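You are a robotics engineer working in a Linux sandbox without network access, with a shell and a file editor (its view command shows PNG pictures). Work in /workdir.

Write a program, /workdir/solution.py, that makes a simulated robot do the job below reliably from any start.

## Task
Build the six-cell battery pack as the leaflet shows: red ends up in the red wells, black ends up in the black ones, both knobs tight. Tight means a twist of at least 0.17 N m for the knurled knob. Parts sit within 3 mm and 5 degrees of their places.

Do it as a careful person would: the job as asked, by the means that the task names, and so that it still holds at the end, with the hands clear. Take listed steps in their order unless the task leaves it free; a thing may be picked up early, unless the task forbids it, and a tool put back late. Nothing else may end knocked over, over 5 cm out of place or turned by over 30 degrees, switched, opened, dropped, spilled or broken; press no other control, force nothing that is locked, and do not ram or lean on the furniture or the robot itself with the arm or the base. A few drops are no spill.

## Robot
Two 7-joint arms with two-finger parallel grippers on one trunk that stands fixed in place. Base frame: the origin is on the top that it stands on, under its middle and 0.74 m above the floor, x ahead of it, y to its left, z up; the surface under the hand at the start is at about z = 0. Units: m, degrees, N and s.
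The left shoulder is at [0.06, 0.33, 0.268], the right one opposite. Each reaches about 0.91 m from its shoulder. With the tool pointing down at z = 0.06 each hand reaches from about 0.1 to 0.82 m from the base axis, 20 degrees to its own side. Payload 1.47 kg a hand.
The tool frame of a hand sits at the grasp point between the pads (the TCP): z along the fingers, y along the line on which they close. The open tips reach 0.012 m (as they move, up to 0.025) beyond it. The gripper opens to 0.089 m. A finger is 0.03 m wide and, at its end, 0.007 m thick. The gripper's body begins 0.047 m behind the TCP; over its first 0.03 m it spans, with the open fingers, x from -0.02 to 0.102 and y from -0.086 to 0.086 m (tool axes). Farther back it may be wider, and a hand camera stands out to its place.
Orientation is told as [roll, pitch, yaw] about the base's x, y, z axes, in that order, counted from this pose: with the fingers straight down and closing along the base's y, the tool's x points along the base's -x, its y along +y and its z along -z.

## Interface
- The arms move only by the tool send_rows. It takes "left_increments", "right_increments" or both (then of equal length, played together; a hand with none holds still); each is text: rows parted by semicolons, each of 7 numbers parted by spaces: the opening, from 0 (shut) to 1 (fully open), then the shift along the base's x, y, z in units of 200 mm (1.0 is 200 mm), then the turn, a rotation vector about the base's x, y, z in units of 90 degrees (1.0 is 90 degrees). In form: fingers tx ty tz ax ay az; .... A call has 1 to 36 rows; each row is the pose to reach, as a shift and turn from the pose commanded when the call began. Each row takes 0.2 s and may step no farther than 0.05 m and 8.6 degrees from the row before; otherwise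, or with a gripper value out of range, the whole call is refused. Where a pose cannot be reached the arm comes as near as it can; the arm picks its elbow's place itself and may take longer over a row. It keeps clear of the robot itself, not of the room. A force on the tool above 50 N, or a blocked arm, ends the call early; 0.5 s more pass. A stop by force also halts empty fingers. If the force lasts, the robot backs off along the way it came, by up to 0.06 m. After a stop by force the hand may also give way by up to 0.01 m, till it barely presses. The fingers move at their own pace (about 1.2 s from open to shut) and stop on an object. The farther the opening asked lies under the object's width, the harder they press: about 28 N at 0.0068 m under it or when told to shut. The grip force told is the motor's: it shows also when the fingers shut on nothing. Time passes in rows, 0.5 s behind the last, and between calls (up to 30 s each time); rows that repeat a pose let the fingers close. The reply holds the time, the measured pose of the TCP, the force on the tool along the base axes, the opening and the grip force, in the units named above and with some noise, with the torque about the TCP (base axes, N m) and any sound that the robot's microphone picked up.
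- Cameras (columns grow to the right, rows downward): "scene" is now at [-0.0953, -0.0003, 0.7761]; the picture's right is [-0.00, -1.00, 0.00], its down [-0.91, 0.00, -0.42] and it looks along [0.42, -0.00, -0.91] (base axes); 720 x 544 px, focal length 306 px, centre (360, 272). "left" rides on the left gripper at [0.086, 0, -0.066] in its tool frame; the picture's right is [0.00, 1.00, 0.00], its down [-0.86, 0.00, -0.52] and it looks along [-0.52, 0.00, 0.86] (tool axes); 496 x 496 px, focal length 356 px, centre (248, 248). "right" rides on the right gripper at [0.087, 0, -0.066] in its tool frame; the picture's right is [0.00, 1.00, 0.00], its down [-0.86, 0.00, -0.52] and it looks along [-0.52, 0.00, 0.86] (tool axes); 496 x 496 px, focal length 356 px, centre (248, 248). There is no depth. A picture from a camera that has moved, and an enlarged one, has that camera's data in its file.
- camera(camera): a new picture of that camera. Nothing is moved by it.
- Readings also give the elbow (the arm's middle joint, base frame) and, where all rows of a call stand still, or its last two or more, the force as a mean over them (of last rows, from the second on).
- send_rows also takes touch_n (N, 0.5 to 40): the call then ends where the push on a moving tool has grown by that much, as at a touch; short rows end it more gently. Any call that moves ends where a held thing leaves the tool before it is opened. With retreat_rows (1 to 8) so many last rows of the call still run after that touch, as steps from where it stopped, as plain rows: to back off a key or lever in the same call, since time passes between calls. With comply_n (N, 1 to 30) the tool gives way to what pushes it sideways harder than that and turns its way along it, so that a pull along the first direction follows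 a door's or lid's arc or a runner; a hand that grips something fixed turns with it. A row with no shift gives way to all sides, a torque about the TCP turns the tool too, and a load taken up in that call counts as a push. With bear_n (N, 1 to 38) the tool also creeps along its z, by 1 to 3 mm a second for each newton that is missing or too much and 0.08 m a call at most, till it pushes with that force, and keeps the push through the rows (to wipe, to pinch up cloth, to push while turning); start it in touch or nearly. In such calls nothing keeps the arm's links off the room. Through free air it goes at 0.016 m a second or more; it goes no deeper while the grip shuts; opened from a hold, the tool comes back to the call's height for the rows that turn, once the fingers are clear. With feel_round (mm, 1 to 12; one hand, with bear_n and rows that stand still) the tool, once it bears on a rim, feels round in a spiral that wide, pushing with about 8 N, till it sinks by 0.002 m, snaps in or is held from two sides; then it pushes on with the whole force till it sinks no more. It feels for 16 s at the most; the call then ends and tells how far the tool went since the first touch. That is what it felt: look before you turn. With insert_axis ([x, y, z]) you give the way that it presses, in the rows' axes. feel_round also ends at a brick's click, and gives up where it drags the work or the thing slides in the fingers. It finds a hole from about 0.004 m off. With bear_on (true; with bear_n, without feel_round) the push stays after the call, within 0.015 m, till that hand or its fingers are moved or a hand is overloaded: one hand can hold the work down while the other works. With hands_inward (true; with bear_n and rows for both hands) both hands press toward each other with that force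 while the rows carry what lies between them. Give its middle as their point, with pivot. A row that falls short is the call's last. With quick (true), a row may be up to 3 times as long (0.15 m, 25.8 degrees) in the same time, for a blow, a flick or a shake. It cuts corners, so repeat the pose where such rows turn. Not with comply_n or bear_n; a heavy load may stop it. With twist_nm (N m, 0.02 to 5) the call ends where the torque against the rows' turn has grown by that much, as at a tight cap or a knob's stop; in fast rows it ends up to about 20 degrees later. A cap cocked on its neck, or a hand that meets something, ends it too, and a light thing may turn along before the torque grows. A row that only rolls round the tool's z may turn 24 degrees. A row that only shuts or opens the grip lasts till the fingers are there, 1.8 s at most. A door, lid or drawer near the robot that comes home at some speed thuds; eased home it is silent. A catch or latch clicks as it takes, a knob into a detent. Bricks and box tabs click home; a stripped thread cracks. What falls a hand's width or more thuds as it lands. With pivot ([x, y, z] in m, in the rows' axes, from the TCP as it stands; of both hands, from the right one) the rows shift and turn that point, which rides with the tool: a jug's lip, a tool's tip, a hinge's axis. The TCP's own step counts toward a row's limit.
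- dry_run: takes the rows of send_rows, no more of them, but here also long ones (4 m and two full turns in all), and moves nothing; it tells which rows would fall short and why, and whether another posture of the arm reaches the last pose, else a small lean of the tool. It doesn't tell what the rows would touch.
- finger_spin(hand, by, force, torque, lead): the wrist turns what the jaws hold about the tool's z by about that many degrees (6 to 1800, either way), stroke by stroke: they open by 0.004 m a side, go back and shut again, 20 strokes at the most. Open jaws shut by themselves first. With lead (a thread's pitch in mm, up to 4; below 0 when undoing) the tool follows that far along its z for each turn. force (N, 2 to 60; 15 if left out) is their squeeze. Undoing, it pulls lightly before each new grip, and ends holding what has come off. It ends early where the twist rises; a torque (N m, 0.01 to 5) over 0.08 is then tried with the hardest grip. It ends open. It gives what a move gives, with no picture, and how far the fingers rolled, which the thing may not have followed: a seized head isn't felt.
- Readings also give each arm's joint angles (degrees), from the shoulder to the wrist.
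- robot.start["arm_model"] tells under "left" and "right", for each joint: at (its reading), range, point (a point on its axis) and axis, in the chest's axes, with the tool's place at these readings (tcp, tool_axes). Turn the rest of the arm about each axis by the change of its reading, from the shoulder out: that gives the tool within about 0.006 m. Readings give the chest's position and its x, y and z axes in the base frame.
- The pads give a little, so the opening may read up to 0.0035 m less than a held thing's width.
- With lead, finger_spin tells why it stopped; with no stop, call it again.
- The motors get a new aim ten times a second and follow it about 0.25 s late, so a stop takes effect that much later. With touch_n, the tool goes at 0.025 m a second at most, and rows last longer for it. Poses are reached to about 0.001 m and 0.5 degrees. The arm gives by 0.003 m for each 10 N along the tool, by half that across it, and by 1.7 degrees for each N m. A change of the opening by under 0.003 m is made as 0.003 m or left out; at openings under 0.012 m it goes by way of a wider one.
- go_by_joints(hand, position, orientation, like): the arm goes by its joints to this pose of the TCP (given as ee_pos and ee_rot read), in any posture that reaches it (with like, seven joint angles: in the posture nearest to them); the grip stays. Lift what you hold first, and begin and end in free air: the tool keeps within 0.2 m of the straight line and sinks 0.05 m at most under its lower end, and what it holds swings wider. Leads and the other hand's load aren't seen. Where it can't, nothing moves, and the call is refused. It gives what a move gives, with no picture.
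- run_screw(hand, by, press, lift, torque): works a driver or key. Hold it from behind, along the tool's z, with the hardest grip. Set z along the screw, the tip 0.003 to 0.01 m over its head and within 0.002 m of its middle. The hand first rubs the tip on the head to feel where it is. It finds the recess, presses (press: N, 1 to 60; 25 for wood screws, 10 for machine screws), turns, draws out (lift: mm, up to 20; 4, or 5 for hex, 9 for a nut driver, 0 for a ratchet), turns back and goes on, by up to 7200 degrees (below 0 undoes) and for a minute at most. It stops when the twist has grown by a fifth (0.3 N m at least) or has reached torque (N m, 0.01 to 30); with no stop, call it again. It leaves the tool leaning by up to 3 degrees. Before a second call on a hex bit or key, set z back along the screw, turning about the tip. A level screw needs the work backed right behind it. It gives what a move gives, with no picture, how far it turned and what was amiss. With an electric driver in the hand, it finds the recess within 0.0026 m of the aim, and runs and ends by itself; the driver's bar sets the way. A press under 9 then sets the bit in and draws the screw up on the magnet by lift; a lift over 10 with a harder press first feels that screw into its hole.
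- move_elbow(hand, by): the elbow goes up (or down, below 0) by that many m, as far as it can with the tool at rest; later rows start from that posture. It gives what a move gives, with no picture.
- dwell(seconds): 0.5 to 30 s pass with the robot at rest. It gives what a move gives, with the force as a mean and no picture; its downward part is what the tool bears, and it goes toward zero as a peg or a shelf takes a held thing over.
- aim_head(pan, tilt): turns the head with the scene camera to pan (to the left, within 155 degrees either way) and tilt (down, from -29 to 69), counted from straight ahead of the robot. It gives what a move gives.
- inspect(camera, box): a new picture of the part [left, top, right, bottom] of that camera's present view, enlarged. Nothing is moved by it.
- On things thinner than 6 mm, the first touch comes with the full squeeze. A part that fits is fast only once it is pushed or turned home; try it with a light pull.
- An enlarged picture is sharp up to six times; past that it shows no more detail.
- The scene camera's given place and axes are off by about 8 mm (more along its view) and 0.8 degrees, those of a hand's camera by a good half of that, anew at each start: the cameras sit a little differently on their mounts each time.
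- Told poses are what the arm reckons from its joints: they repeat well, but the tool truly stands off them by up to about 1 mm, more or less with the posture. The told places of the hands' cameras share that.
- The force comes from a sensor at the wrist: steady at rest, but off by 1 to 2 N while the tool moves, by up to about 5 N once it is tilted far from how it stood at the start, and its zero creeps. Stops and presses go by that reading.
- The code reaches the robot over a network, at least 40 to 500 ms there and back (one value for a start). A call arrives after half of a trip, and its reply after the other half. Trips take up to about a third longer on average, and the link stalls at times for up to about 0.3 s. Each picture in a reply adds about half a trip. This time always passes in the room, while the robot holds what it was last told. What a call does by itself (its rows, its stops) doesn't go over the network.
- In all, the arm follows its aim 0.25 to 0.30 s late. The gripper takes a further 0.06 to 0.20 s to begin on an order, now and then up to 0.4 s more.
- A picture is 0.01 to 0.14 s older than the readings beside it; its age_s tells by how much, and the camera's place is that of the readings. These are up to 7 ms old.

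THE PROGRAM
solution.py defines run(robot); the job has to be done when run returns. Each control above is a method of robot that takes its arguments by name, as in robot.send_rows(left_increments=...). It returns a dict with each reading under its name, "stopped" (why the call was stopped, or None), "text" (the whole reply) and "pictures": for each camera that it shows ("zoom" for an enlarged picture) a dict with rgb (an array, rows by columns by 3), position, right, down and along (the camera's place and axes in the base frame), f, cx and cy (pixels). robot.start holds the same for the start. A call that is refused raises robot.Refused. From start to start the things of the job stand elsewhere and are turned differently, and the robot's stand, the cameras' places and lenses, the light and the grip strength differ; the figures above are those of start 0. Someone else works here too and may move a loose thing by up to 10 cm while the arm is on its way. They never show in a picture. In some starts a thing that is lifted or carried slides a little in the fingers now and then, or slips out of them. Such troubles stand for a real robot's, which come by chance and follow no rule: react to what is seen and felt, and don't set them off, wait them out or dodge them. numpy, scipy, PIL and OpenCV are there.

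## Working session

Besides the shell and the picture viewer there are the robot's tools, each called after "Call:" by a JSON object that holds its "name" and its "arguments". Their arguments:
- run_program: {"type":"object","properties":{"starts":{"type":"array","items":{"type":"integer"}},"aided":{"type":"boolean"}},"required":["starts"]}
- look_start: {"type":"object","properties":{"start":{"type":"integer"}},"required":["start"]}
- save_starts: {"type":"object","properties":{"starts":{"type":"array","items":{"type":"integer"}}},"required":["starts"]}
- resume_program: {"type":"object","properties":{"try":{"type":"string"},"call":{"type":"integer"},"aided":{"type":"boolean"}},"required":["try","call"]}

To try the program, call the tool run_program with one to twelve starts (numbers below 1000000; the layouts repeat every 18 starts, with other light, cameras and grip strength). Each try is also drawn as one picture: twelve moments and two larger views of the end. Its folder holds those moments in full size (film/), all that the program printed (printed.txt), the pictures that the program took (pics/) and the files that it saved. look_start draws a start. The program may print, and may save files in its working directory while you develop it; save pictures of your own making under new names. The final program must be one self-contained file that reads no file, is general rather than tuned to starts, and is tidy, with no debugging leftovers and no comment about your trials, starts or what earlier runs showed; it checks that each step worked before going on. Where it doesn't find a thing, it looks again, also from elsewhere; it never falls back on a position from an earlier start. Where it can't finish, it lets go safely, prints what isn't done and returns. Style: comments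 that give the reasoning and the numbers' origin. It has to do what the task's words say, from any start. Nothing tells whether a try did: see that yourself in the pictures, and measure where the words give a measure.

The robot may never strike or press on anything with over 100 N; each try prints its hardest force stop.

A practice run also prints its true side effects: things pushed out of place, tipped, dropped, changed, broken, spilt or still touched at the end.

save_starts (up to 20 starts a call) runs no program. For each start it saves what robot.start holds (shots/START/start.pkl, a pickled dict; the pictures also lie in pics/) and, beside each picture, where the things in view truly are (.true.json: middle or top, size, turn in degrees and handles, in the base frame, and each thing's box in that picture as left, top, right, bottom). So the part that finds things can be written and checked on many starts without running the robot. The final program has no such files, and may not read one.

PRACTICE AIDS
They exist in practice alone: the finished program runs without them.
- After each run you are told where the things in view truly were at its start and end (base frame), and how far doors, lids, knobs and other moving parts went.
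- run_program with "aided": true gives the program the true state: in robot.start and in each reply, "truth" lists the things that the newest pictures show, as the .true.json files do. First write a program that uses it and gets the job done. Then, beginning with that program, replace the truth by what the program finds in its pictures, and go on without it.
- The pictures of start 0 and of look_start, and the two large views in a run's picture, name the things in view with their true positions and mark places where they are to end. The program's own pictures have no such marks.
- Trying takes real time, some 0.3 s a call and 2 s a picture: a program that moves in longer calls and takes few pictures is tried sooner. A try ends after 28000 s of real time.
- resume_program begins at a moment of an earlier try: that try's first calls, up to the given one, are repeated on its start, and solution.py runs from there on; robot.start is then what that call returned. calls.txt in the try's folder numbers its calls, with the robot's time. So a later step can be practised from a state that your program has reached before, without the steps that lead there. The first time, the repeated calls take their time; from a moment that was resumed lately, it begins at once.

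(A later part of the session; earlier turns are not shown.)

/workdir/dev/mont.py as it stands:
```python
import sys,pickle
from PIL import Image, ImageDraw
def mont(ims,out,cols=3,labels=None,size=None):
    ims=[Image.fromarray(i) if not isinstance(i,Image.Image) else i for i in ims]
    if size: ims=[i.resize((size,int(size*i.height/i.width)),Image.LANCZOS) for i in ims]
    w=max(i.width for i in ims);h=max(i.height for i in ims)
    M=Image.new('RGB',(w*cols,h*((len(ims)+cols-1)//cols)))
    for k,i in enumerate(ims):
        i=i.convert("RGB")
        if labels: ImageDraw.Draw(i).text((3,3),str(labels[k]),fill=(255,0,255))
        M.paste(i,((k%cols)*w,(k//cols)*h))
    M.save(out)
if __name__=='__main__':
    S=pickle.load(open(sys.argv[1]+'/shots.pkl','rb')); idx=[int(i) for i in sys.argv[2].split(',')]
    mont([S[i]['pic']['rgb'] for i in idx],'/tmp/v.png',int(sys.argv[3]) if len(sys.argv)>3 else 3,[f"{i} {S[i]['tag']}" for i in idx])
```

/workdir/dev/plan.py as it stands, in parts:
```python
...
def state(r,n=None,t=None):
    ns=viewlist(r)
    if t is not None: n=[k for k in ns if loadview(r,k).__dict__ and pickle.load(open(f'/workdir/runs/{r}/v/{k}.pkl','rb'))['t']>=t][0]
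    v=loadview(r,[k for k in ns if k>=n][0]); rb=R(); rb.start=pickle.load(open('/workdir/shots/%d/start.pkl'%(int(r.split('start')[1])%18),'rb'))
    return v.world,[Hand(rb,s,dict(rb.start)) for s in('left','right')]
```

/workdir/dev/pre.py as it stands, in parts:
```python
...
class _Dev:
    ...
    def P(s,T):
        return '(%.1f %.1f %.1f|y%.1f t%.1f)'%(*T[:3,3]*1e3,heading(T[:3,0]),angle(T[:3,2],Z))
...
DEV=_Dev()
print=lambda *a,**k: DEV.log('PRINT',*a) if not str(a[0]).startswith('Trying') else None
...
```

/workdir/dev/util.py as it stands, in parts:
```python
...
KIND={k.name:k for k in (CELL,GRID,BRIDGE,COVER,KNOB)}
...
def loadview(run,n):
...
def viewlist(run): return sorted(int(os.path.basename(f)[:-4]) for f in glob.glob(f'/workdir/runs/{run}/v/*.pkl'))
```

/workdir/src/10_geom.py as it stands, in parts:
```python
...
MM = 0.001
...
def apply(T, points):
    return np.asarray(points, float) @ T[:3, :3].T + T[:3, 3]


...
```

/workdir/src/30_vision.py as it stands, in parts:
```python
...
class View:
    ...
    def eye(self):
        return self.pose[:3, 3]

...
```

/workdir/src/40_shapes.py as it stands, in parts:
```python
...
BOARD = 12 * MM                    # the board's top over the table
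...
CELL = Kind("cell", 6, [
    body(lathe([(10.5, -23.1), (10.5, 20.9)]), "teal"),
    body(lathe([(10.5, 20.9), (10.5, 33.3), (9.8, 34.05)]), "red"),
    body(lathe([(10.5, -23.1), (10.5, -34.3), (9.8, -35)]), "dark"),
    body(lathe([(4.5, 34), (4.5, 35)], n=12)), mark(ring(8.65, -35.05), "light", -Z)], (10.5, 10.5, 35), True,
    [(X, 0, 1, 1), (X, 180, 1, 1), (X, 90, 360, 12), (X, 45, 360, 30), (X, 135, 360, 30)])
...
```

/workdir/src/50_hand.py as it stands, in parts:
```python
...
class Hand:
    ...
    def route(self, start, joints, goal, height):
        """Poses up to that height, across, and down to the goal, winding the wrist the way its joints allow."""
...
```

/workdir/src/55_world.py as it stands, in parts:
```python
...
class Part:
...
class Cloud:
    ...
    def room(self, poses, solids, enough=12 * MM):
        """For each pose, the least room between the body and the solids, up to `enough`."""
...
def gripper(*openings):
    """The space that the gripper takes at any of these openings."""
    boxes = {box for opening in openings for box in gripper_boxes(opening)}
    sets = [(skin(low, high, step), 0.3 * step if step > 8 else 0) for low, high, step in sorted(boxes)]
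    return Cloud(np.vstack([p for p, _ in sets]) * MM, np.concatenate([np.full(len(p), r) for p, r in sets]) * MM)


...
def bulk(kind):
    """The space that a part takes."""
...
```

View /tmp/v.png

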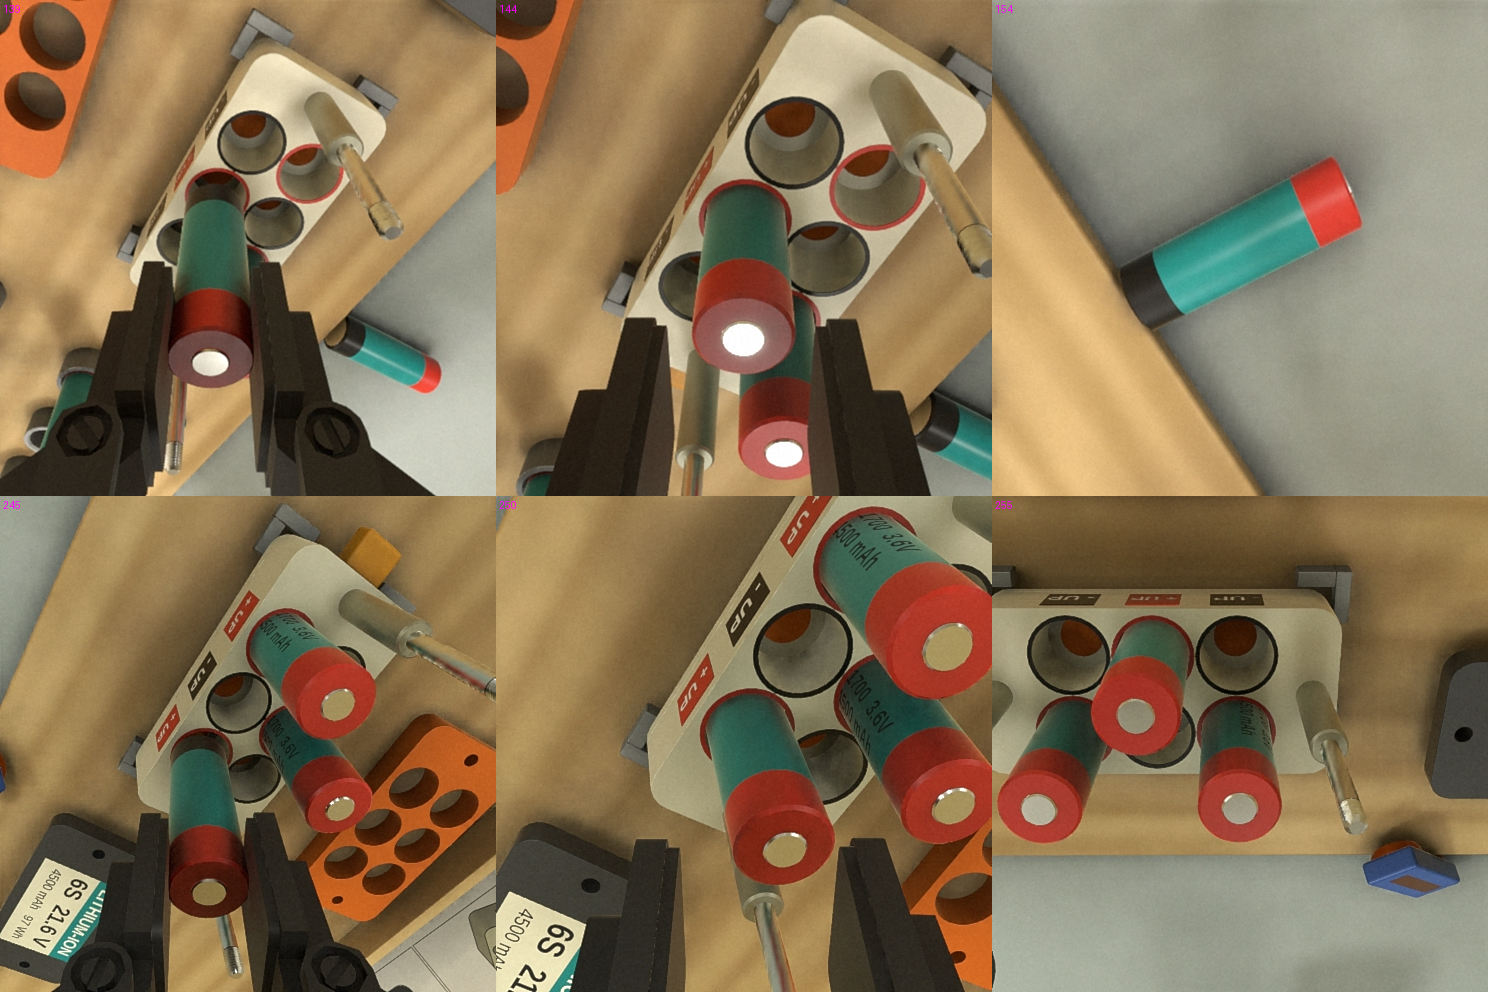

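```bash
cd /workdir/dev; export OMP_NUM_THREADS=1; cat > t1.py <<'E'
from util import *
run='023_start72'
for n in viewlist(run):
    if 130<n<262:
        v=loadview(run,n)
        if v.truth:
            c=[t for t in v.truth if 'carrier' in t['name']]
            cells=[t for t in v.truth if t['name']=='round cell' and abs(t['centre'][0]-.27)<.04 and abs(t['centre'][1]-.02)<.05]
            def f(t): return '%s t%s y%s'%(np.round(np.array(t['centre'])*1000),t.get('tilt'),t.get('yaw'))
            print(n,v.cam,[f(t) for t in c], [f(t) for t in cells])
E
python3 t1.py; awk '$1>243 && $1<345' ../runs/023_start72/log.txt | grep -E " [lr] " | cut -c1-170
```

```text
132 left ['[270.  27.  63.] t0 y-90.0'] ['[258.  45.  51.] t0 y-120.0']
134 left ['[270.  27.  63.] t0 y-90.0'] ['[283.  20. 131.] t0 y-82.0', '[258.  45.  51.] t0 y-120.0']
138 left ['[270.  27.  63.] t0 y-90.0'] ['[283.  21.  80.] t0 y-82.0', '[258.  45.  51.] t0 y-120.0']
139 left ['[270.  27.  63.] t0 y-90.0'] ['[283.  21.  81.] t0 y-82.0', '[258.  45.  51.] t0 y-120.0']
144 left ['[270.  27.  63.] t0 y-90.0'] ['[282.  21.  51.] t0 y-82.0', '[258.  45.  51.] t0 y-120.0']
154 left ['[270.  27.  63.] t0 y-90.0'] ['[282.  21.  51.] t0 y-82.0', '[258.  45.  51.] t0 y-120.0']
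157 left ['[270.  27.  63.] t0 y-90.0'] ['[282.  21.  51.] t0 y-82.0', '[258.  45.  51.] t0 y-120.0']
171 left ['[270.  27.  63.] t0 y-90.0'] ['[282.  21.  51.] t0 y-82.0', '[258.  45.  51.] t0 y-120.0']
175 left ['[270.  27.  63.] t0 y-90.0'] ['[282.  21.  51.] t0 y-82.0', '[258.  45.  51.] t0 y-120.0']
180 left ['[275.  27.  66.] t8 y-90.0'] ['[285.  20.  52.] t8 y-79.0', '[261.  45.  56.] t8 y-123.0']
190 right ['[275.  27.  66.] t8 y-90.0'] ['[285.  20.  52.] t8 y-79.0', '[261.  45.  56.] t8 y-123.0']
193 right ['[275.  27.  66.] t8 y-90.0'] ['[285.  20.  52.] t8 y-79.0', '[261.  45.  56.] t8 y-123.0']
204 right ['[275.  27.  66.] t8 y-90.0'] ['[285.  20.  52.] t8 y-79.0', '[261.  45.  56.] t8 y-123.0']
210 right ['[275.  27.  66.] t8 y-90.0'] ['[286.  20.  52.] t8 y-79.0', '[261.  45.  56.] t8 y-123.0']
216 right ['[275.  27.  66.] t8 y-90.0'] ['[286.  20.  52.] t8 y-79.0', '[261.  45.  56.] t8 y-123.0']
223 right ['[275.  27.  66.] t8 y-90.0'] ['[286.  20.  52.] t8 y-79.0', '[261.  45.  56.] t8 y-123.0']
226 right ['[275.  27.  66.] t8 y-90.0'] ['[286.  20.  52.] t8 y-79.0', '[261.  45.  56.] t8 y-123.0']
231 right ['[275.  27.  66.] t8 y-90.0'] ['[286.  20.  52.] t8 y-79.0', '[261.  45.  56.] t8 y-123.0']
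237 right ['[275.  27.  66.] t8 y-90.0'] ['[286.  20.  52.] t8 y-79.0', '[261.  45.  56.] t8 y-123.0']
241 right ['[275.  27.  66.] t8 y-90.0'] ['[257.  -5. 133.] t1 y62.0', '[286.  20.  52.] t8 y-79.0', '[261.  45.  56.] t8 y-123.0']
244 right ['[275.  27.  66.] t8 y-90.0'] ['[258.  -6.  81.] t0 y62.0', '[286.  20.  52.] t8 y-79.0', '[261.  45.  56.] t8 y-123.0']
245 right ['[275.  27.  66.] t8 y-90.0'] ['[258.  -6.  81.] t0 y62.0', '[286.  20.  52.] t8 y-79.0', '[261.  45.  56.] t8 y-123.0']
250 right ['[275.  26.  66.] t8 y-90.0'] ['[261.  -5.  56.] t8 y57.0', '[286.  20.  52.] t8 y-79.0', '[261.  45.  56.] t8 y-123.0']
252 right ['[275.  26.  66.] t8 y-90.0'] ['[261.  -5.  56.] t8 y57.0', '[286.  20.  52.] t8 y-79.0', '[261.  45.  56.] t8 y-123.0']
255 right ['[275.  26.  66.] t8 y-90.0'] ['[261.  -5.  56.] t8 y57.0', '[286.  20.  52.] t8 y-79.0', '[261.  45.  56.] t8 y-123.0']
260 right ['[275.  26.  66.] t8 y-90.0'] ['[261.  -5.  56.] t8 y57.0', '[286.  20.  52.] t8 y-79.0', '[261.  45.  56.] t8 y-123.0']
 243.4     .143 l send_rows x7  (283.4 20.8 121.9|y-61.1 t179.7) op 25.9 g 0 F [ 0.5 -0.2  0.2] M [ 2.  7. -1.] q [ -9 -16  63 144  20  46 -22] e0.56 
 244.7     .145 l move_elbow x1 {'hand': 'left', 'by': 0.3} (283.0 20.8 121.9|y-61.2 t179.7) op 25.9 g 0 F [0.  0.2 0.2] M [-4. -1.  0.] q [  2 -12  52 144  13  44 -17] e
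 245.5     .146 l move_elbow x1 {'hand': 'left', 'by': 0.3} (283.1 20.7 122.0|y-61.2 t179.7) op 25.9 g 0 F [0.1 0.2 0.2] M [-3.  0.  0.] q [  2 -12  52 144  13  44 -17] e
 248.5     .147 l send_rows x12  (334.0 273.3 205.6|y-21.6 t179.8) op 88.7 g 0 F [ 0.1 -0.2 -0.4] M [4. 1. 0.] q [-10 -40  19 153  13  66 -22] e0.53 
 251.4     .148 l send_rows x12  (280.2 612.6 274.0|y27.2 t179.6) op 88.7 g 0 F [ 0.7 -0.3  0. ] M [ 5.  9. -1.] q [-41 -24  -9 132  -4  71 -21] e0.56 
 253.0     .149 l send_rows x5  (279.7 729.0 299.6|y45.4 t179.9) op 88.7 g 0 F [ 0.4 -0.3 -0.1] M [5. 4. 0.] q [-46  -5 -15 110  -1  74 -15] e0.56 
 254.0     .150 l go_by_joints x1 {'hand': 'left', 'position': [0.27986799520528016, 0.729923973599041, 0.3], 'orientation': [0.0, 0.0, -135.0], 'like': [-61.172185355811
 257.2     .151 l send_rows x12  (305.7 463.3 230.0|y-37.7 t179.8) op 88.7 g 0 F [ 0.2  0.  -0.2] M [-1.  2.  0.] q [-33 -39   4 150   2  69 -69] e0.53 
 260.1     .152 l send_rows x12  (264.2 140.1 186.8|y-89.5 t179.6) op 88.7 g 0 F [ 0.2  0.3 -0.1] M [-4.  3. -1.] q [  6 -44  34 155  24  66 -68] e0.51 
 261.9     .153 l send_rows x6  (159.3 103.0 159.9|y-120.0 t179.4) op 88.7 g 0 F [0.5 0.1 0. ] M [0. 6. 0.] q [ 28 -53  37 163  32  67 -81] e0.48 
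 265.1     .155 l send_rows x12  (190.3 81.8 159.3|y-40.0 t179.9) op 88.7 g 0 F [ 0.1  0.1 -0.3] M [-1. -1.  1.] q [  6 -55  52 156  43  71 -14] e0.46 
 267.0     .156 l send_rows x7  (203.7 77.2 160.5|y-0.1 t179.9) op 88.7 g 0 F [ 0.2 -0.1  0.3] M [1. 3. 0.] q [ -3 -59  57 154  48  75  19] e0.44 
 270.3     .158 l move_elbow x1 {'hand': 'left', 'by': 0.3} (203.4 78.4 160.4|y-0.2 t179.8) op 88.7 g 0 F [0.3 0.  0. ] M [-1.  4.  0.] q [ 37 -34  23 157  16  56  47] e0
 273.3     .159 l send_rows x12  (334.6 377.0 220.9|y19.5 t179.8) op 88.7 g 0 F [ 0.6 -0.5  0.2] M [8. 8. 0.] q [  6 -40 -13 151  -9  68  18] e0.53 
 276.2     .160 l send_rows x12  (276.7 701.0 295.0|y42.9 t179.7) op 88.7 g 0 F [ 0.5 -0.1 -0.1] M [ 2.  7. -1.] q [ -5 -15 -49 116 -12  74  -7] e0.56 
 277.2     .161 l send_rows x2  (279.8 730.3 299.7|y44.7 t179.5) op 88.7 g 0 F [ 0.4 -0.2 -0.3] M [2. 4. 0.] q [ -5  -7 -54 110  -6  75 -11] e0.56 
 279.1     .162 l go_by_joints x1 {'hand': 'left', 'position': [0.27986799520528016, 0.729923973599041, 0.3], 'orientation': [0.0, 0.0, -135.0], 'like': [-61.172185355811
 279.1 STAGE cell l c6.8 w21 gap6 at[-0.  0. 21.] lean+0/+0 yaw177 -> (351 -119 t89) lean+0/+0 yaw-44
 287.0     .167 l send_rows x12  (264.0 521.3 234.4|y-39.0 t179.2) op 33.1 g 0 F [ 0.4 -0.3  0.1] M [3. 6. 0.] q [-39 -39  -3 150  -3  70 -80] e0.53 
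 290.0     .168 l send_rows x12  (320.4 229.3 175.4|y-111.7 t179.6) op 33.1 g 0 F [0.2 0.  0.4] M [0. 3. 0.] q [   2  -37   18  157   12   60 -101] e0.53 
 293.0     .169 l send_rows x12  (145.1 78.6 119.4|y177.4 t179.6) op 33.1 g 0 F [ 0.1 -0.1  0.2] M [1. 0. 0.] q [  42  -38   33  165   26   51 -131] e0.53 
 296.2     .170 l send_rows x4 {'touch_n': 5} (143.4 76.8 57.2|y177.5 t179.6) op 33.1 g 0 F [ 0.2  0.1 -0.2] M [-1.  2.  0.] q [  40  -23   38  168   26   33 -129] e0.55 
 298.9     .172 l send_rows x10 {'touch_n': 3.5} (143.5 76.4 31.2|y177.5 t179.5) op 33.1 g 0 F [ 0.  -0.2 -0.2] M [ 3. -1.  0.] q [  38  -15   41  169   24   24 -128] e0.
 300.7     .173 l send_rows x3  (143.5 76.4 31.2|y177.5 t179.5) op 20.9 g 28 F [ 0.1 -0.2 -0. ] M [ 0. -1.  0.] q [  38  -15   41  169   24   24 -128] e0.56 
 302.2     .174 l send_rows x5  (143.9 76.7 57.5|y177.5 t179.5) op 20.9 g 28 F [ 0.  -0.3 -0.5] M [ 4. -1.  0.] q [  39  -23   40  168   28   34 -130] e0.55 
 305.5     .176 l send_rows x12  (226.7 -1.9 125.8|y-127.0 t179.4) op 20.9 g 28 F [-0.1  0.  -0.8] M [-1. -4.  0.] q [ 13 -15  50 145  15  46 -75] e0.56 
 308.5     .177 l send_rows x12  (350.7 -120.2 124.5|y-44.1 t179.5) op 20.9 g 28 F [ 0.2  0.  -0.8] M [-1.  2.  0.] q [ 21  24  40 110 -20  52  27] e0.52 
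 309.2     .178 l send_rows x1  (351.1 -118.0 125.7|y-44.1 t179.7) op 20.9 g 28 F [ 0.2 -0.1 -0.5] M [0. 3. 0.] q [ 19  24  42 110 -20  53  26] e0.52 
 312.7     .179 l send_rows x4 {'touch_n': 5} (350.9 -119.8 57.3|y-44.1 t179.8) op 20.9 g 28 F [ 0.2  0.  -0.7] M [-1.  2.  0.] q [ 23  31  37 112 -26  45  31] e0.50 
 317.0     .181 l send_rows x22 {'touch_n': 2.5} (351.2 -119.5 43.0|y-44.0 t179.7) op 20.9 g 28 F [ 0.  -0.5  0.4] M [ 0. -7.  0.] q [ 24  33  36 112 -28  43  32] e0.49 s
 318.4     .182 l send_rows x3  (351.2 -119.6 43.0|y-44.0 t179.7) op 30.8 g 0 F [-0.1 -0.2  0.4] M [ 3. -4.  0.] q [ 24  33  36 112 -28  43  32] e0.49 
 320.1     .183 l send_rows x6  (350.8 -118.8 68.2|y-44.0 t179.7) op 30.8 g 0 F [0.2 0.  0. ] M [-1.  2. -1.] q [ 23  30  37 112 -25  46  30] e0.50 
 323.2     .184 l send_rows x12  (331.3 109.3 168.1|y-20.0 t179.6) op 30.8 g 0 F [ 0.   0.  -0.4] M [0. 0. 0.] q [  7 -22  31 146  15  53   7] e0.56 
 326.1     .185 l send_rows x12  (315.1 446.9 238.8|y14.9 t179.3) op 30.8 g 0 F [ 0.1 -0.1 -0.2] M [1. 1. 0.] q [-21 -40  -3 149  -2  70  -8] e0.53 
 328.9     .186 l send_rows x11  (280.1 730.0 300.0|y44.8 t179.7) op 30.8 g 0 F [-0.2 -0.2 -0.1] M [ 2. -4.  0.] q [-35  -5 -25 110  -2  74 -14] e0.56 
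 330.1     .187 l go_by_joints x1 {'hand': 'left', 'position': [0.27986799520528016, 0.729923973599041, 0.3], 'orientation': [0.0, 0.0, -135.0], 'like': [-61.172185355811
 333.1     .188 r send_rows x12  (330.8 -400.7 219.1|y32.5 t179.9) op 88.7 g 0 F [ 0.1 -0.3 -0.3] M [5. 1. 0.] q [-28 -40  12 152   8  68 -55] e0.53 
 335.7     .189 r send_rows x10  (350.7 -151.6 160.1|y89.8 t179.7) op 88.7 g 0 F [ 0.  -0.2 -0.2] M [4. 1. 0.] q [  0 -23  32 148  15  53 -70] e0.56 
 338.8     .191 r send_rows x12  (380.6 -147.2 160.0|y10.0 t179.6) op 88.7 g 0 F [ 0.2 -0.4 -0.1] M [8. 3. 1.] q [-19 -21  48 143  19  53   5] e0.55 
 340.8     .192 r send_rows x7  (395.6 -144.7 161.1|y-29.8 t179.7) op 88.7 g 0 F [ 0.1 -0.3 -0.2] M [6. 1. 1.] q [-29 -21  56 140  22  54  41] e0.55 
 343.4     .194 r move_elbow x1 {'hand': 'right', 'by': 0.3} (396.9 -146.9 160.6|y-29.9 t179.7) op 88.7 g 0 F [ 0.  -0.3 -0.4] M [6. 1. 1.] q [-21 -17  48 141  17  52  45
 344.6     .195 r move_elbow x1 {'hand': 'right', 'by': 0.3} (396.8 -147.0 160.6|y-29.9 t179.7) op 88.7 g 0 F [ 0.  -0.3 -0.4] M [6. 0. 0.] q [  0 -13  28 141   8  51  52
```

```bash
cd /workdir/dev; export OMP_NUM_THREADS=1; cat plan.py | head -60; cat ../src/20_chain.py | head -70
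```

```text
from util import *
class R:
    Refused=Exception
def setup(r):
    V=[loadview(r,n) for n in viewlist(r)]; w=V[-1].world; w.loose=[]
    W={cam:white_of([v for v in V if v.cam==cam][-1 if cam=='scene' else 1],w.carrier) for cam in('scene','left','right')}
    for v in V: v.white=W[v.cam]
    for v in [v for v in V if v.cam=='scene'][-2:]: spot(v,w,0.44)
    L=[l.split() for l in open(f'runs/{r}/log.txt') if 'LOOK' in l]
    for a,b in zip(L,L[1:]):
        if a[3:]!=b[3:]: continue
        c=np.array(a[4:7],float); kind=KIND[a[3]]; vs=[[v for v in V if v.n==int(x[2])][0] for x in(a,b)]
        old=min(w.all(kind),key=lambda p:np.linalg.norm(p.middle-c)); old=old if np.linalg.norm(old.middle-c)<0.02 else None
        p=identify(kind,[Sighting(v,w,old) for v in vs],c,0.02,w,old)
        if old: w.loose.remove(old)
        w.loose.append(p); p.exact=True
    rb=R(); rb.start=pickle.load(open('shots/%d/start.pkl'%(int(r.split('start')[1])%18),'rb'))
    return w,[Hand(rb,s,dict(rb.start)) for s in('left','right')]
def desc(g,p):
    T=p.pose@g.tool; Q=g.target@g.tool
    ln=lambda T:'%+d/%+d'%(np.degrees(np.arcsin(T[2,0])),np.degrees(np.arcsin(T[2,1])))
    return '%s c%.1f w%d gap%d lean%s yaw%d -> (%d %d t%d) lean%s yaw%d'%(g.hand.side[0],g.cost,g.width/MM,(g.opening-g.width)/2/MM+.5,ln(T),heading(T[:3,0]),*g.target[:2,3]/MM,angle(g.target[:3,2],Z),ln(Q),heading(Q[:3,0]))
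if __name__=='__main__':
  S={CELL:Seat('c',CELL,WELLS[0],13,22),GRID:Seat('g',GRID,(0,0),44,39),BRIDGE:Seat('b',BRIDGE,(0,0),55.5,2),COVER:Seat('v',COVER,(0,0),67,14),KNOB:Seat('k',KNOB,POSTS[0],78.5,4)}
  for r in sys.argv[1:]:
    w,hands=setup(r); print(r)
    for kind in (CELL,GRID,BRIDGE,COVER,KNOB):
        for p in w.all(kind):
            if not hasattr(p,'exact'): continue
            seat=Seat('c',CELL,WELLS[1],14,21,True) if kind is CELL and p.tilt>170 else S[kind]
            t=time.process_time(); g=straight_in(p,seat,hands,w); tag='direct'
            if not g: g=list(itertools.islice(by_way_of_board(p,seat,hands,w),1)); tag='STAGE'
            if tag=='STAGE' or 5<p.tilt<170 or len(sys.argv)<3: print('  ',kind.name,DEV.P(p.pose),tag,desc(g[0],p) if g else 'NONE','%.1fs'%(time.process_time()-t))
        w.loose=[p for p in w.loose if p.kind is not kind]
def state(r,n=None,t=None):
    ns=viewlist(r)
    if t is not None: n=[k for k in ns if loadview(r,k).__dict__ and pickle.load(open(f'/workdir/runs/{r}/v/{k}.pkl','rb'))['t']>=t][0]
    v=loadview(r,[k for k in ns if k>=n][0]); rb=R(); rb.start=pickle.load(open('/workdir/shots/%d/start.pkl'%(int(r.split('start')[1])%18),'rb'))
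    return v.world,[Hand(rb,s,dict(rb.start)) for s in('left','right')]
# ---------------------------------------------------------------- arm kinematics

class Chain:
    """One arm's joints, from robot.start["arm_model"]; used to judge poses before they are tried."""

    def __init__(self, model, chest):
        self.at = np.array(model["at"], float)
        self.range = np.array(model["range"], float)
        self.points = apply(chest, model["point"])
        self.axes = unit(np.array(model["axis"]) @ chest[:3, :3].T)
        axes = Rotation.from_matrix(np.array(model["tool_axes"]).T).as_matrix()
        self.tool = chest @ pose(axes, model["tcp"])
        self.shoulder = self.points[0]
        self.sense = np.sign(self.axes[0, 2])  # the left arm counts its roll joints the other way

    def forward(self, q):
        """For n sets of joint angles: the tool's axes and place, and each joint's point and axis."""
        n = len(q)
        R, t = np.tile(np.eye(3), (n, 1, 1)), np.zeros((n, 3))
        points, axes = np.zeros((n, 7, 3)), np.zeros((n, 7, 3))
        for j, (p, w) in enumerate(zip(self.points, self.axes)):
            points[:, j], axes[:, j] = R @ p + t, R @ w
            K = np.cross(np.eye(3), w)
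            a = np.radians(q[:, j] - self.at[j])[:, None, None]
            R = R @ (np.eye(3) + np.sin(a) * K + (1 - np.cos(a)) * K @ K)
            t = points[:, j] - R @ p
        return R @ self.tool[:3, :3], R @ self.tool[:3, 3] + t, points, axes

    def solve(self, poses):
        """Elbow-up joint angles (joint 3 at zero) for the poses, and the room left to the first six joints' limits."""
        poses = np.asarray(poses).reshape(-1, 4, 4)
        goal_R, goal_p = poses[:, :3, :3], poses[:, :3, 3]
        out = goal_p - 0.25 * goal_R[:, :, 2] - self.shoulder
        q = np.tile([0.0, -10, 0, 125, 0, 65, 0], (len(poses), 1))
        q[:, 0] = self.sense * np.degrees(np.arctan2(out[:, 1], out[:, 0]))
        R, _, _, axes = self.forward(q)
        twist = Rotation.from_matrix(np.swapaxes(R, 1, 2) @ goal_R).as_quat()
        sign = np.sign(np.einsum("ni,ni->n", axes[:, 6], R[:, :, 2]))
        q[:, 6] = wrap(sign * 2 * np.degrees(np.arctan2(twist[:, 2], twist[:, 3])))
        free = [0, 1, 3, 4, 5, 6]
        for _ in range(24):
            R, p, points, axes = self.forward(q)
            spin = Rotation.from_matrix(goal_R @ np.swapaxes(R, 1, 2)).as_rotvec()
            error = np.hstack([goal_p - p, 0.3 * spin])
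            if np.abs(error).max() < 2e-4:
                break
            J = np.concatenate([np.cross(axes, p[:, None] - points), 0.3 * axes], 2)[:, free]
            step = np.linalg.solve(J @ np.swapaxes(J, 1, 2) + 2e-4 * np.eye(6), J @ error[:, :, None])[:, :, 0]
            q[:, free] += np.degrees(step / np.maximum(1, np.abs(step).max(1, keepdims=True) / 0.4))
        q[:, 6] = wrap(q[:, 6])
        room = np.minimum(q - self.range[:, 0], self.range[:, 1] - q)[:, :6].min(1)
        room[np.abs(error).max(1) > 2 * MM] = -180
        return q, room

    def wind(self, last_joint):
        """How far the wrist can still turn the tool clockwise about its z."""
        return self.range[6, 1] - np.sign(self.axes[6] @ self.tool[:3, 2]) * last_joint

    def forearm(self, q):
        """Points along the middle of the forearm and the wrist, for n sets of joint angles."""
        R, p, points, _ = self.forward(q)
        elbow, wrist, flange = points[:, 3], points[:, 5], p - 0.25 * R[:, :, 2]
        return np.stack([(elbow + wrist) / 2, (elbow + 3 * wrist) / 4, wrist, (wrist + flange) / 2, flange], 1)
```

```bash
cd /workdir; cat src/65_plan.py; cat dev/pre.py
```

```text
# ---------------------------------------------------------------- choosing grips

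LEAST_ROOM = 1.2 * MM  # what the arm's steps and a close look may be off by together
LEEWAY = 25 * MM       # the leaflets mostly stand this much farther back than they may, and have gaps between them


class Seat:
    """A part's place in the pack, in the carrier's axes."""

    def __init__(self, name, kind, xy, z, mouth, flip=False):
        self.name, self.kind = name, kind
        self.up = -1 if flip else 1  # which way the part's own z points when it is in
        self.pose = pose(turn(X, 180 * flip), (*xy, z * MM))
        self.mouth = mouth * MM      # how far above its seat the part first meets the pack
        yaws = range(0, 360, 15) if kind.round else (0,) if kind is COVER else (0, 180)
        self.ways = np.array([pose(turn(Z, yaw) @ self.pose[:3, :3], self.pose[:3, 3]) for yaw in yaws])
        self.part = None

    def holds(self, part, carrier):
        """Whether the part sits here, well within the task's 3 mm and 5 degrees."""
        misses = np.array([apart(part.pose, way) for way in carrier @ self.ways])
        degrees = angle(part.pose[:3, 2], self.up * Z) if self.kind.round else misses[:, 1].min()
        return part.kind is self.kind and misses[0, 0] < 2.5 * MM and degrees < 3.5


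class Grip:
    """A way to take a part: the tool's pose in the part's axes, and how it comes in."""

    def __init__(self, tool, width, cost):
        self.tool, self.width, self.cost = tool, width, cost
        self.hand = self.opening = self.way_out = None
        self.target = None  # the part's pose where it is to be put


def grips(part, up, square):
    """The grips worth trying on the part as it lies, each with a cost for how poorly it holds.

    In a square grip the fingers lie along the part's axis and come from the end that is to be on top.
    """
    kind, R = part.kind, part.pose[:3, :3]
    if kind.round:
        level = R.T @ np.cross(Z, R[:, 2]) if abs(R[2, 2]) < 0.999 else R.T @ X
        closings = [turn(Z, a) @ unit(level * [1, 1, 0]) for a in range(0, 360, 15)] + [Z, -Z]
    else:
        closings = [s * axis for axis, half in zip(np.eye(3), kind.half) if half < 0.03 for s in (1, -1)]
    out = []
    for closing in closings:
        c = R @ closing
        if abs(c[2]) > 0.6:
            continue
        # Where the pads can touch: a line along a round part, a square within its end, or a face less its edges.
        half, width = kind.half * (1 - np.abs(closing)), 2 * kind.half @ np.abs(closing)
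        if kind.round:
            half, width = (0.6 * half, width) if closing[2] else (kind.half * Z, 2 * kind.half[0])
        half = np.maximum(half - 0.7 * MM, 0)
        spacing = (1 if kind.round else 2) * MM
        touch = np.array(list(itertools.product(*(np.linspace(-h, h, 1 + int(2 * h / spacing)) for h in half))))
        if kind is BRIDGE:
            touch = touch[touch[:, 2] > -2.6 * MM]
        steepest = tool_axes(closing, -R[2])[:, 1]
        alongs = [turn(closing, lean) @ steepest for lean in range(-70, 71, 10)]
        if square or abs(closing[2]) < 0.5:
            alongs = [a for a in alongs if angle(a, -up * Z) > 3 and not square] + [-up * Z] * bool(abs(closing[2]) < 0.5)
        for along in alongs:
            lean = angle(R @ along, -Z)
            if lean > 71:
                continue
            axes = tool_axes(along, closing)
            x, _, z = (touch @ axes).T
            step = max(4 * MM, np.ptp(x) / 8)
            # Held far from its middle, a part would turn in the fingers when it meets the pack.
            steps = int(min(np.ptp(x) / 2 + 8 * MM, (0 if kind.round else 30 * MM) if square else 1) / step)
            for u in step * np.arange(-steps, steps + 1):
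                under = np.abs(x - u) < 13 * MM
                for depth in np.array([5, 7, 9, 11, 14, 20]) * MM if under.any() else ():
                    tip = z[under].min() + depth
                    held = under & (z < tip - 1.3 * MM)
                    length = np.hypot(np.ptp(x[held]), np.ptp(z[held]))
                    if length > 4 * MM:
                        cost = 12 * MM / min(length, 25 * MM) + 5 * MM / depth + abs(u) / (25 * MM) + lean / 40
                        tool = pose(axes, axes @ (u, 0, tip - tip_reach(width)))
                        out.append(Grip(tool, width, cost + 2 * abs(c[2])))
    return sorted(out, key=lambda grip: grip.cost)


def tightness(room):
    """A cost that grows as the room shrinks."""
    return np.where(room < LEAST_ROOM, np.inf, 4 * MM / np.clip(room, LEAST_ROOM, 12 * MM))


def way_clear(tools, width, part):
    """For each tool pose, the shift up in the fingers' own plane after which they clear the part by 10 mm."""
    ups = unit(Z - tools[:, 2:3, 1] * tools[:, :3, 1])
    tips = block((-16 * MM, -width / 2, 0), (16 * MM, width / 2, tip_reach(width)))
    lowest = np.einsum("nij,kj,ni->nk", tools[:, :3, :3], tips, ups).min(1) + (tools[:, :3, 3] * ups).sum(1)
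    return ups * ((apply(part.pose, part.kind.points) @ ups.T).max(0) - lowest + 10 * MM)[:, None]


def takeable(candidates, part, hands, world):
    """Those of the grips that a hand can get to, with the costs of getting there added."""
    others, out = world.without(part).solids(), []
    for width in {grip.width for grip in candidates}:
        group = [grip for grip in candidates if grip.width == width]
        tools = part.pose @ np.array([grip.tool for grip in group])
        ways = way_clear(tools, width, part)
        cost, openings = np.full(len(group), np.inf), np.zeros(len(group))
        todo = np.flatnonzero(gripper(width - 2 * MM).room(tools, others, 2 * MM) > LEAST_ROOM)
        for gap, extra in ((6 * MM, 0), (3 * MM, 0.7)):
            opened, room = gripper(width + 2 * gap), np.zeros(len(group))
            room[todo] = 12 * MM
            for share in (0, 0.4, 1, 2):
                free = np.flatnonzero(room > LEAST_ROOM)
                on_way = tools[free]
                on_way[:, :3, 3] += share * ways[free]
                room[free] = np.minimum(room[free], opened.room(on_way, others))
                if share < 1:
                    room[free[opened.room(on_way, [part.solid()], 2 * MM) < 1.5 * MM]] = 0
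            better = tightness(room) + extra < cost
            cost[better], openings[better] = tightness(room)[better] + extra, width + 2 * gap
            todo = todo[cost[todo] > 1]
        free = np.flatnonzero(np.isfinite(cost))
        for hand in hands if len(free) else ():
            for k, strain in zip(free, hand.strain(tools[free], world)[0]):
                if np.isfinite(strain):
                    grip = copy.copy(group[k])
                    grip.hand, grip.opening, grip.way_out = hand, openings[k], ways[k]
                    grip.cost += cost[k] + strain
                    out.append(grip)
    return sorted(out, key=lambda grip: grip.cost)


def release_height(kind, tools, width, solids):
    """How far short of its seat each tool pose has to stop so that the opening fingers touch nothing, and its room."""
    short, room, todo = np.zeros(len(tools)), np.zeros(len(tools)), np.arange(len(tools))
    # Only a cell is guided deep enough (22 mm) to be let slide the rest of the way.
    for height in np.arange(0, 15 if kind is CELL else 1, 2) * MM:
        raised = tools[todo]
        raised[:, 2, 3] += height
        short[todo], room[todo] = height, gripper(width - 2 * MM, width + LET_GO).room(raised, solids)
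        todo = todo[room[todo] < 1.5 * MM]
    return short, room


def straight_in(part, seat, hands, world):
    """Grips with which the part can go from where it lies into its seat, the best first."""
    taken, targets = takeable(grips(part, seat.up, True), part, hands, world), world.carrier @ seat.ways
    for hand, width in {(grip.hand, grip.width) for grip in taken}:
        group = [grip for grip in taken if grip.hand is hand and grip.width == width]
        tools = np.concatenate([targets @ grip.tool for grip in group])
        _, first, same = np.unique(tools.round(4).reshape(-1, 16) + 0.0, axis=0, return_index=True, return_inverse=True)
        tools = tools[first]
        short, room = release_height(part.kind, tools, width, world.without(part).solids())
        strain, q = hand.strain(tools, world)
        cost = tightness(room) + short / (10 * MM) + strain
        if part.kind is KNOB:  # its thread is to be started in one turn of the wrist
            cost += np.maximum(0, 250 - hand.chain.wind(q[:, 6])) / 40
        # The camera sees most of the pack from one of its ends.
        cost += np.abs(tools[:, :3, 0] @ world.carrier[:3, 1]) / 2
        for grip, costs in zip(group, cost[same.reshape(len(group), -1)]):
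            grip.cost, grip.target = grip.cost + costs.min(), targets[costs.argmin()]
    # An easy plan costs 3 to 8; one that costs twice that is better split in two by way of the board.
    return sorted((grip for grip in taken if grip.cost < 16), key=lambda grip: grip.cost)


def rest_poses(kind, grip, top):
    """Ways to set down a part held with that tool pose: its own direction `top` up, or so nearly that it settles.

    Gives the cost and the part's turn for each. A flat part rights itself from 50 degrees or more, so 24 is safe.
    """
    tool, on_face = grip.tool, abs(top[2]) > 0.9
    slack = (0,) if kind is CELL and on_face else (0, 12, 24) if on_face or kind is CELL else (0, 8)
    fingers = gripper(grip.width, grip.width + 2 * LET_GO)
    out = []
    for off in slack:
        lean = angle(top, -tool[:3, 2])
        if lean - off < 71 and (off == 0 or lean > off):
            R = swing(turn(np.cross(top, -tool[:3, 2]) + 1e-9, off) @ top, Z)
            room = (fingers.points @ (R[2] @ tool[:3, :3]) - fingers.wants).min() + R[2] @ tool[:3, 3] + kind.depth(R)
            out.append((float(tightness(room)) + (lean - off) / 40 + off / 16, R))
    return [option for option in out if np.isfinite(option[0])]


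def free_spot(kind, R, grip, world):
    """The best place and heading on the board at which to set the part down, turned by R; and its cost."""
    spots = apply(world.board, [(x, y, BOARD - DECK) for x in np.arange(-0.28, 0.29, 0.02)
                                for y in np.arange(-0.06, 0.125, 0.02)])
    solids = world.solids()
    edge = np.minimum(0.31 - np.abs(apply(inv(world.board), spots)[:, 0]), apply(inv(world.board), spots)[:, 1] + 0.09)
    # Room all round lets the part settle and be taken again from any side.
    around = np.min([thing.distance(spots + 0.006 * Z) for thing in solids[2:]] + [edge + 0.008], 0)
    around -= kind.half[0] if kind is CELL and abs(R[2, 2]) > 0.9 else kind.size / 2
    best = np.argsort(-around)[:40]
    best = best[around[best] > (-0.02 if kind.size > 0.1 else 0.006)]
    if not len(best):
        return np.inf, None
    targets = np.array([pose(turn(Z, yaw) @ R, spots[k] + kind.depth(R) * Z) for k in best for yaw in range(0, 360, 30)])
    tools = targets @ grip.tool
    strain, q = grip.hand.strain(tools, world)
    # With its elbow folded by 160 degrees the arm begins to meet its own shoulder.
    cost = np.repeat(0.025 / np.clip(around[best], 0.005, 0.04), 12) + strain + np.maximum(0, q[:, 3] - 150) / 4
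    free = np.flatnonzero(np.isfinite(cost))
    # Things may stand a few millimetres off where the head's camera saw them.
    room = np.minimum(gripper(grip.width, grip.width + 2 * LET_GO).room(tools[free], solids[2:], 0.02),
                      bulk(kind).room(targets[free], solids[2:], 0.02))
    cost[free] += tightness(room - 5 * MM) * 2
    return cost.min(), targets[cost.argmin()]


def by_way_of_board(part, seat, hands, world, leeway=0.0):
    """Yields grips with which the part can be set down on the board nearer to the way it goes in."""
    kind, top = part.kind, seat.up * Z
    now = part.pose[2, :3]  # the part's own direction that points up

    def sideways(grip):
        if kind.round:
            return unit(-grip.tool[:3, 2] * [1, 1, 0] + 1e-9)
        axis = Y if kind.size > 0.1 else X
        return -axis * np.sign(grip.tool[:3, 2] @ axis + 1e-9)

    # Right way up if a grip allows it; else onto its side; else just to a place with more room.
    tops = [lambda grip: top, sideways] + [lambda grip: -top] * bool(now @ top < -0.5)
    candidates, world = grips(part, seat.up, False), world.without(part)
    for top_of in tops:
        options = []
        for grip in candidates:
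            if abs(top_of(grip) @ grip.tool[:3, 1]) < 0.5 and angle(top_of(grip), -grip.tool[:3, 2]) < 95:
                options += [(grip.cost + cost, grip, R) for cost, R in rest_poses(kind, grip, top_of(grip))]
        options.sort(key=lambda option: option[0])
        for first in range(0, len(options), 300):
            batch = []
            for cost, grip, R in options[first:first + 300]:
                batch.append(copy.copy(grip))
                batch[-1].cost, batch[-1].target = cost, R
            plans, tried = [], []
            for grip in takeable(batch, part, hands, world.without(part, leeway)):
                # Grips that differ only in depth would find the same places.
                axes = grip.target @ grip.tool[:3, :3]
                if len(tried) < 8 and not any(hand is grip.hand and np.abs(axes[2] - row).max() < 0.1
                                              for hand, row in tried):
                    tried.append((grip.hand, axes[2]))
                    cost, grip.target = free_spot(kind, grip.target, grip, world)
                    grip.cost += cost
                    plans.append(grip)
            yield from sorted((grip for grip in plans if np.isfinite(grip.cost)), key=lambda grip: grip.cost)


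def push_starts(part, way):
    """Yields poses from which the shut fingers can push the part that way, how far off it they are, and a cost.

    They push with their flat side. Leaning in their own plane, they dip one corner of their tips into narrow gaps.
    """
    points, aside = apply(part.pose, bulk(part.kind).points), np.cross(Z, way)
    low, top = points[:, 2].min(), points[:, 2].max()
    ahead, beside = ((points - part.middle) @ axis for axis in (way, aside))
    starts = []
    for offset in np.array([0, -10, 10]) * MM:
        # A finger is 32 mm wide, and its knuckle stands 14 mm off the shut fingers' middle.
        back, met = (ahead[np.abs(beside - offset) < width].min(initial=0) for width in (25 * MM, 5 * MM))
        starts += [(part.middle + offset * aside + (back - 17 * MM) * way, height, lean, met - back + 10 * MM)
                   for height in np.array([4, 8, 15]) * MM for lean in (-33, -20, 0, 20, 40)
                   if low + height < top - 5 * MM]
    if part.kind is GRID and part.tilt < 10:  # a corner fits 6 mm deep into its holes
        starts += [(apply(part.pose, (*well, 0)), 8 * MM, 40, 3 * MM) for well in WELLS]
    for (at, height, lean, gap), side in itertools.product(starts, (90, -90)):
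        R = upright(heading(way) + side) @ turn(Y, lean)
        corner = (-15.75 * MM * np.sign(lean), 0, tip_reach(0))
        yield pose(R, (*at[:2], low + height) - R @ corner), gap, (abs((at - part.middle) @ aside) + height) / (8 * MM)


def pushes(part, hands, world):
    """Ways to push the part 25 mm toward where it can be taken, the best first: a hand, its pose and its shift."""
    world, points = world.without(part, LEEWAY), apply(part.pose, bulk(part.kind).points)
    others, some_grips, options = world.solids(), grips(part, 1, False)[::7], []
    for way in ring(1, 0, n=12) if not world.over_pack(part.middle) else ():
        gaps = np.array([[thing.distance(points + by * MM * way).min() for thing in others] for by in (0, 8, 16, 25)])
        blocked = (gaps < np.minimum(gaps[0], 4 * MM) - MM).any()
        if blocked or world.floor(part.middle + 40 * MM * way) != world.floor(part.middle):
            continue
        tools, travel, cost = map(np.array, zip(*push_starts(part, way)))
        slides = (travel + 25 * MM)[:, None] * way
        cost += tightness(np.min([gripper(0).room([shifted(T, share * by) for T, by in zip(tools, slides)], others)
                                  for share in (0, 0.5, 1)], 0))
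        if np.isfinite(cost).any():
            # What counts is how many good grips there are afterwards; failing any, how much room.
            after = takeable(some_grips, Part(part.kind, shifted(part.pose, 25 * MM * way)), hands, world)
            cost += (10 * MM / (np.maximum(gaps[-1], 0) + 10 * MM)).sum()
            cost -= way @ unit(world.carrier[:3, 3] - part.middle) / 2  # both arms work best round the pack
            cost -= np.log(0.001 + sum(grip.cost ** -2 for grip in after))
            for hand in hands:
                options += zip(cost + hand.strain(tools, world)[0], itertools.repeat(hand), tools, slides)
    return [push for cost, *push in sorted(options, key=lambda option: option[0]) if np.isfinite(cost)]
import pickle as _pickle, sys as _sys, time as _time, os as _os
_print=print
class _Dev:
    def __init__(s): s.n=0; s.f=None; s.truth=None; s.t=0; s.job=None; s.t0=_time.time()
    def open(s):
        if s.f is None: s.f=open('log.txt','w',buffering=1); _os.makedirs('v',exist_ok=True); np.set_printoptions(precision=1,suppress=True,linewidth=200)
    def log(s,*a):
        s.open(); _print('%6.1f'%s.t,*a,file=s.f)
    def call(s,hand,control,arguments,reply):
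        s.n+=1
        if reply.get('truth'): s.truth=reply['truth']
        if hand.side+'_ee_pos' in reply:
            s.t=reply['time']; h=hand.side
            opts={k:v for k,v in arguments.items() if 'increments' not in k}
            rows=arguments.get(h+'_increments','').count(';')+1
            s.log('    .%d %s %s x%d'%(s.n,h[0],control,rows),opts or '',s.P(hand.pose),'op %.1f g %.0f F'%(hand.opening*1e3,hand.read('grasp_force')),hand.force,'M',np.array(hand.read('moment'))*100,'q',np.round(hand.read('joint angles')).astype(int),'e%.2f'%hand.read('elbow')[2],(reply['stopped'] or '').replace('the force on the tool changed by as much as was asked','TOUCH').split('; the commanded')[0],*[f'{k}: {v}' for k,v in reply.items() if not k.startswith(('left_','right_','left joints','right joints','chest','head','time','text','stopped','pictures','truth'))])
        elif control=='dry_run' and 'every row' not in reply['text']: s.log('    .%d dry'%s.n,reply['text'][:300])
    def trouble(s,t):
        s.log('TROUBLE',t); s.nt=getattr(s,'nt',0)+1
        if s.nt>getattr(s,"most",14): raise SystemExit
    def end(s,job): pass
    def guess(s,*a): pass
    def hole(s,r): s.log('hole %.2f'%r)
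    def P(s,T):
        return '(%.1f %.1f %.1f|y%.1f t%.1f)'%(*T[:3,3]*1e3,heading(T[:3,0]),angle(T[:3,2],Z))
    def D(s,A,B):
        return 'd%s r%s'%(np.round((A[:3,3]-B[:3,3])*1e3,1),np.round(np.degrees(rotvec(A[:3,:3]@B[:3,:3].T)),1))
    def held(s,load,still,score,slid,better): s.log('held',s.D(still,load.pose),'%.2f'%score,'| loose',s.D(slid,load.pose),'%.2f'%better)
    def G(s,g,p):
        T=p.pose@g.tool; Q=g.target@g.tool
        ln=lambda T:'%+d/%+d'%(np.degrees(np.arcsin(T[2,0])),np.degrees(np.arcsin(T[2,1])))
        return '%s %s c%.1f w%d gap%d at%s lean%s yaw%d -> (%d %d t%d) lean%s yaw%d'%(p.kind.name,g.hand.side[0],g.cost,g.width/MM,(g.opening-g.width)/2/MM+.5,np.round(inv(g.tool)[:3,3]*1e3),ln(T),heading(T[:3,0]),*g.target[:2,3]/MM,angle(g.target[:3,2],Z),ln(Q),heading(Q[:3,0]))
    def view(s,cam,view):
        s.open(); view.n=s.n
        import copy
        j=s.job; w=getattr(j,'world',None)
        d=dict(cam=cam,png=cv2.imencode('.png',view.rgb.astype(np.uint8))[1],told=view.told,pose=view.pose,tool=view.tool,f=view.f,centre=view.centre,truth=s.truth,t=s.t,white=view.white,
               load=None if cam=='scene' else [h.load and (h.load.kind.name,h.load.pose) for h in j.hands if h.side==cam][0],
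               opening=None if cam=='scene' else j.readings[cam+'_opening'],
               world=w and dict(board=w.board,carrier=w.carrier,loose=[(p.kind.name,p.pose) for p in w.loose],built=[(p.kind.name,p.pose) for p in w.built]))
        _pickle.dump(d,open('v/%d.pkl'%s.n,'wb')); s.log('    .%d view %s'%(s.n,cam))
DEV=_Dev()

print=lambda *a,**k: DEV.log('PRINT',*a) if not str(a[0]).startswith('Trying') else None
_run=run
def run(robot):
    try: _run(robot)
    except SystemExit: DEV.log('ABORT')
    except Exception:
        import traceback; DEV.log('CRASH',traceback.format_exc())
    DEV.log('END cpu %.0f real %.0f'%(_time.process_time(),_time.time()-DEV.t0))
```

```bash
cd /workdir/dev; export OMP_NUM_THREADS=1; cat > t1.py <<'E'
from plan import *
run='023_start72'
w,hands=state(run,175); v=loadview(run,175); v2=loadview(run,180)
hand=hands[0]; load=Part(KIND[v.load[0]],v.load[1])
start=v.tool; goal=v2.tool
solids=w.solids()
bodies=[(gripper(0.02,0.0),np.eye(4)),(bulk(CELL),load.pose)]
sag = min((apply(at, cloud.points) @ T[2, :3]).min() for cloud, at in bodies for T in (start, goal))
print(sag)
for level in np.arange(BOARD+82*MM-sag,0.3,0.015)[:4]:
    across=np.array(hand.route(start,np.array([39,-23,40,168,28,34,-130.]),goal,level)[1])
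    print(level,len(across),[np.round(c.room(across@at,solids)*1e3,0) for c,at in bodies])
print([DEV.P(T) for T in across])
E
python3 t1.py
```

```text
-0.030874302867451693
0.12487430286745169 21 [array([-14.,  -7.,   0.,  12.,  12.,  12.,  12.,  12.,  11.,   1.,  -1.,  -2.,   4.,  12.,  12.,  12.,  12.,  12.,  12.,  12.,  12.]), array([12., 12., 12., 12., 12., 12., 12., 12., 12., 11., -1., -1., -2.,  2., 12., 12., 12., 12., 12., 12., 12.])]
0.13987430286745167 21 [array([-14.,  -7.,   0.,  12.,  12.,  12.,  12.,  12.,  12.,   4.,   0.,   1.,   5.,  12.,  12.,  12.,  12.,  12.,  12.,  12.,  12.]), array([12., 12., 12., 12., 12., 12., 12., 12., 12., 11.,  1., -1., -2.,  3., 12., 12., 12., 12., 12., 12., 12.])]
0.15487430286745166 21 [array([-14.,  -7.,   0.,  12.,  12.,  12.,  12.,  12.,  12.,  12.,  12.,  12.,  12.,  12.,  12.,  12.,  12.,  12.,  12.,  12.,  12.]), array([12., 12., 12., 12., 12., 12., 12., 12., 12., 12., 12., 10., 11., 12., 12., 12., 12., 12., 12., 12., 12.])]
0.16987430286745164 21 [array([-14.,  -7.,   0.,  12.,  12.,  12.,  12.,  12.,  12.,  12.,  12.,  12.,  12.,  12.,  12.,  12.,  12.,  12.,  12.,  12.,  12.]), array([12., 12., 12., 12., 12., 12., 12., 12., 12., 12., 12., 12., 12., 12., 12., 12., 12., 12., 12., 12., 12.])]
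['(154.4 66.6 169.9|y-175.5 t179.6)', '(164.6 57.1 169.9|y-168.6 t179.6)', '(175.0 47.3 169.9|y-161.7 t179.6)', '(185.4 37.5 169.9|y-154.8 t179.7)', '(195.7 27.7 169.9|y-147.8 t179.7)', '(206.1 17.9 169.9|y-140.9 t179.7)', '(216.4 8.1 169.9|y-134.0 t179.8)', '(226.8 -1.7 169.9|y-127.1 t179.8)', '(237.1 -11.5 169.9|y-120.2 t179.9)', '(247.5 -21.3 169.9|y-113.2 t179.9)', '(257.8 -31.1 169.9|y-106.3 t179.9)', '(268.2 -40.9 169.9|y-99.4 t179.9)', '(278.5 -50.7 169.9|y-92.5 t180.0)', '(288.9 -60.5 169.9|y-85.5 t180.0)', '(299.2 -70.3 169.9|y-78.6 t179.9)', '(309.6 -80.2 169.9|y-71.7 t179.9)', '(320.0 -90.0 169.9|y-64.8 t179.9)', '(330.3 -99.8 169.9|y-57.9 t179.8)', '(340.7 -109.6 169.9|y-50.9 t179.8)', '(351.0 -119.4 169.9|y-44.0 t179.8)', '(351.0 -119.4 169.9|y-44.0 t179.8)']
```

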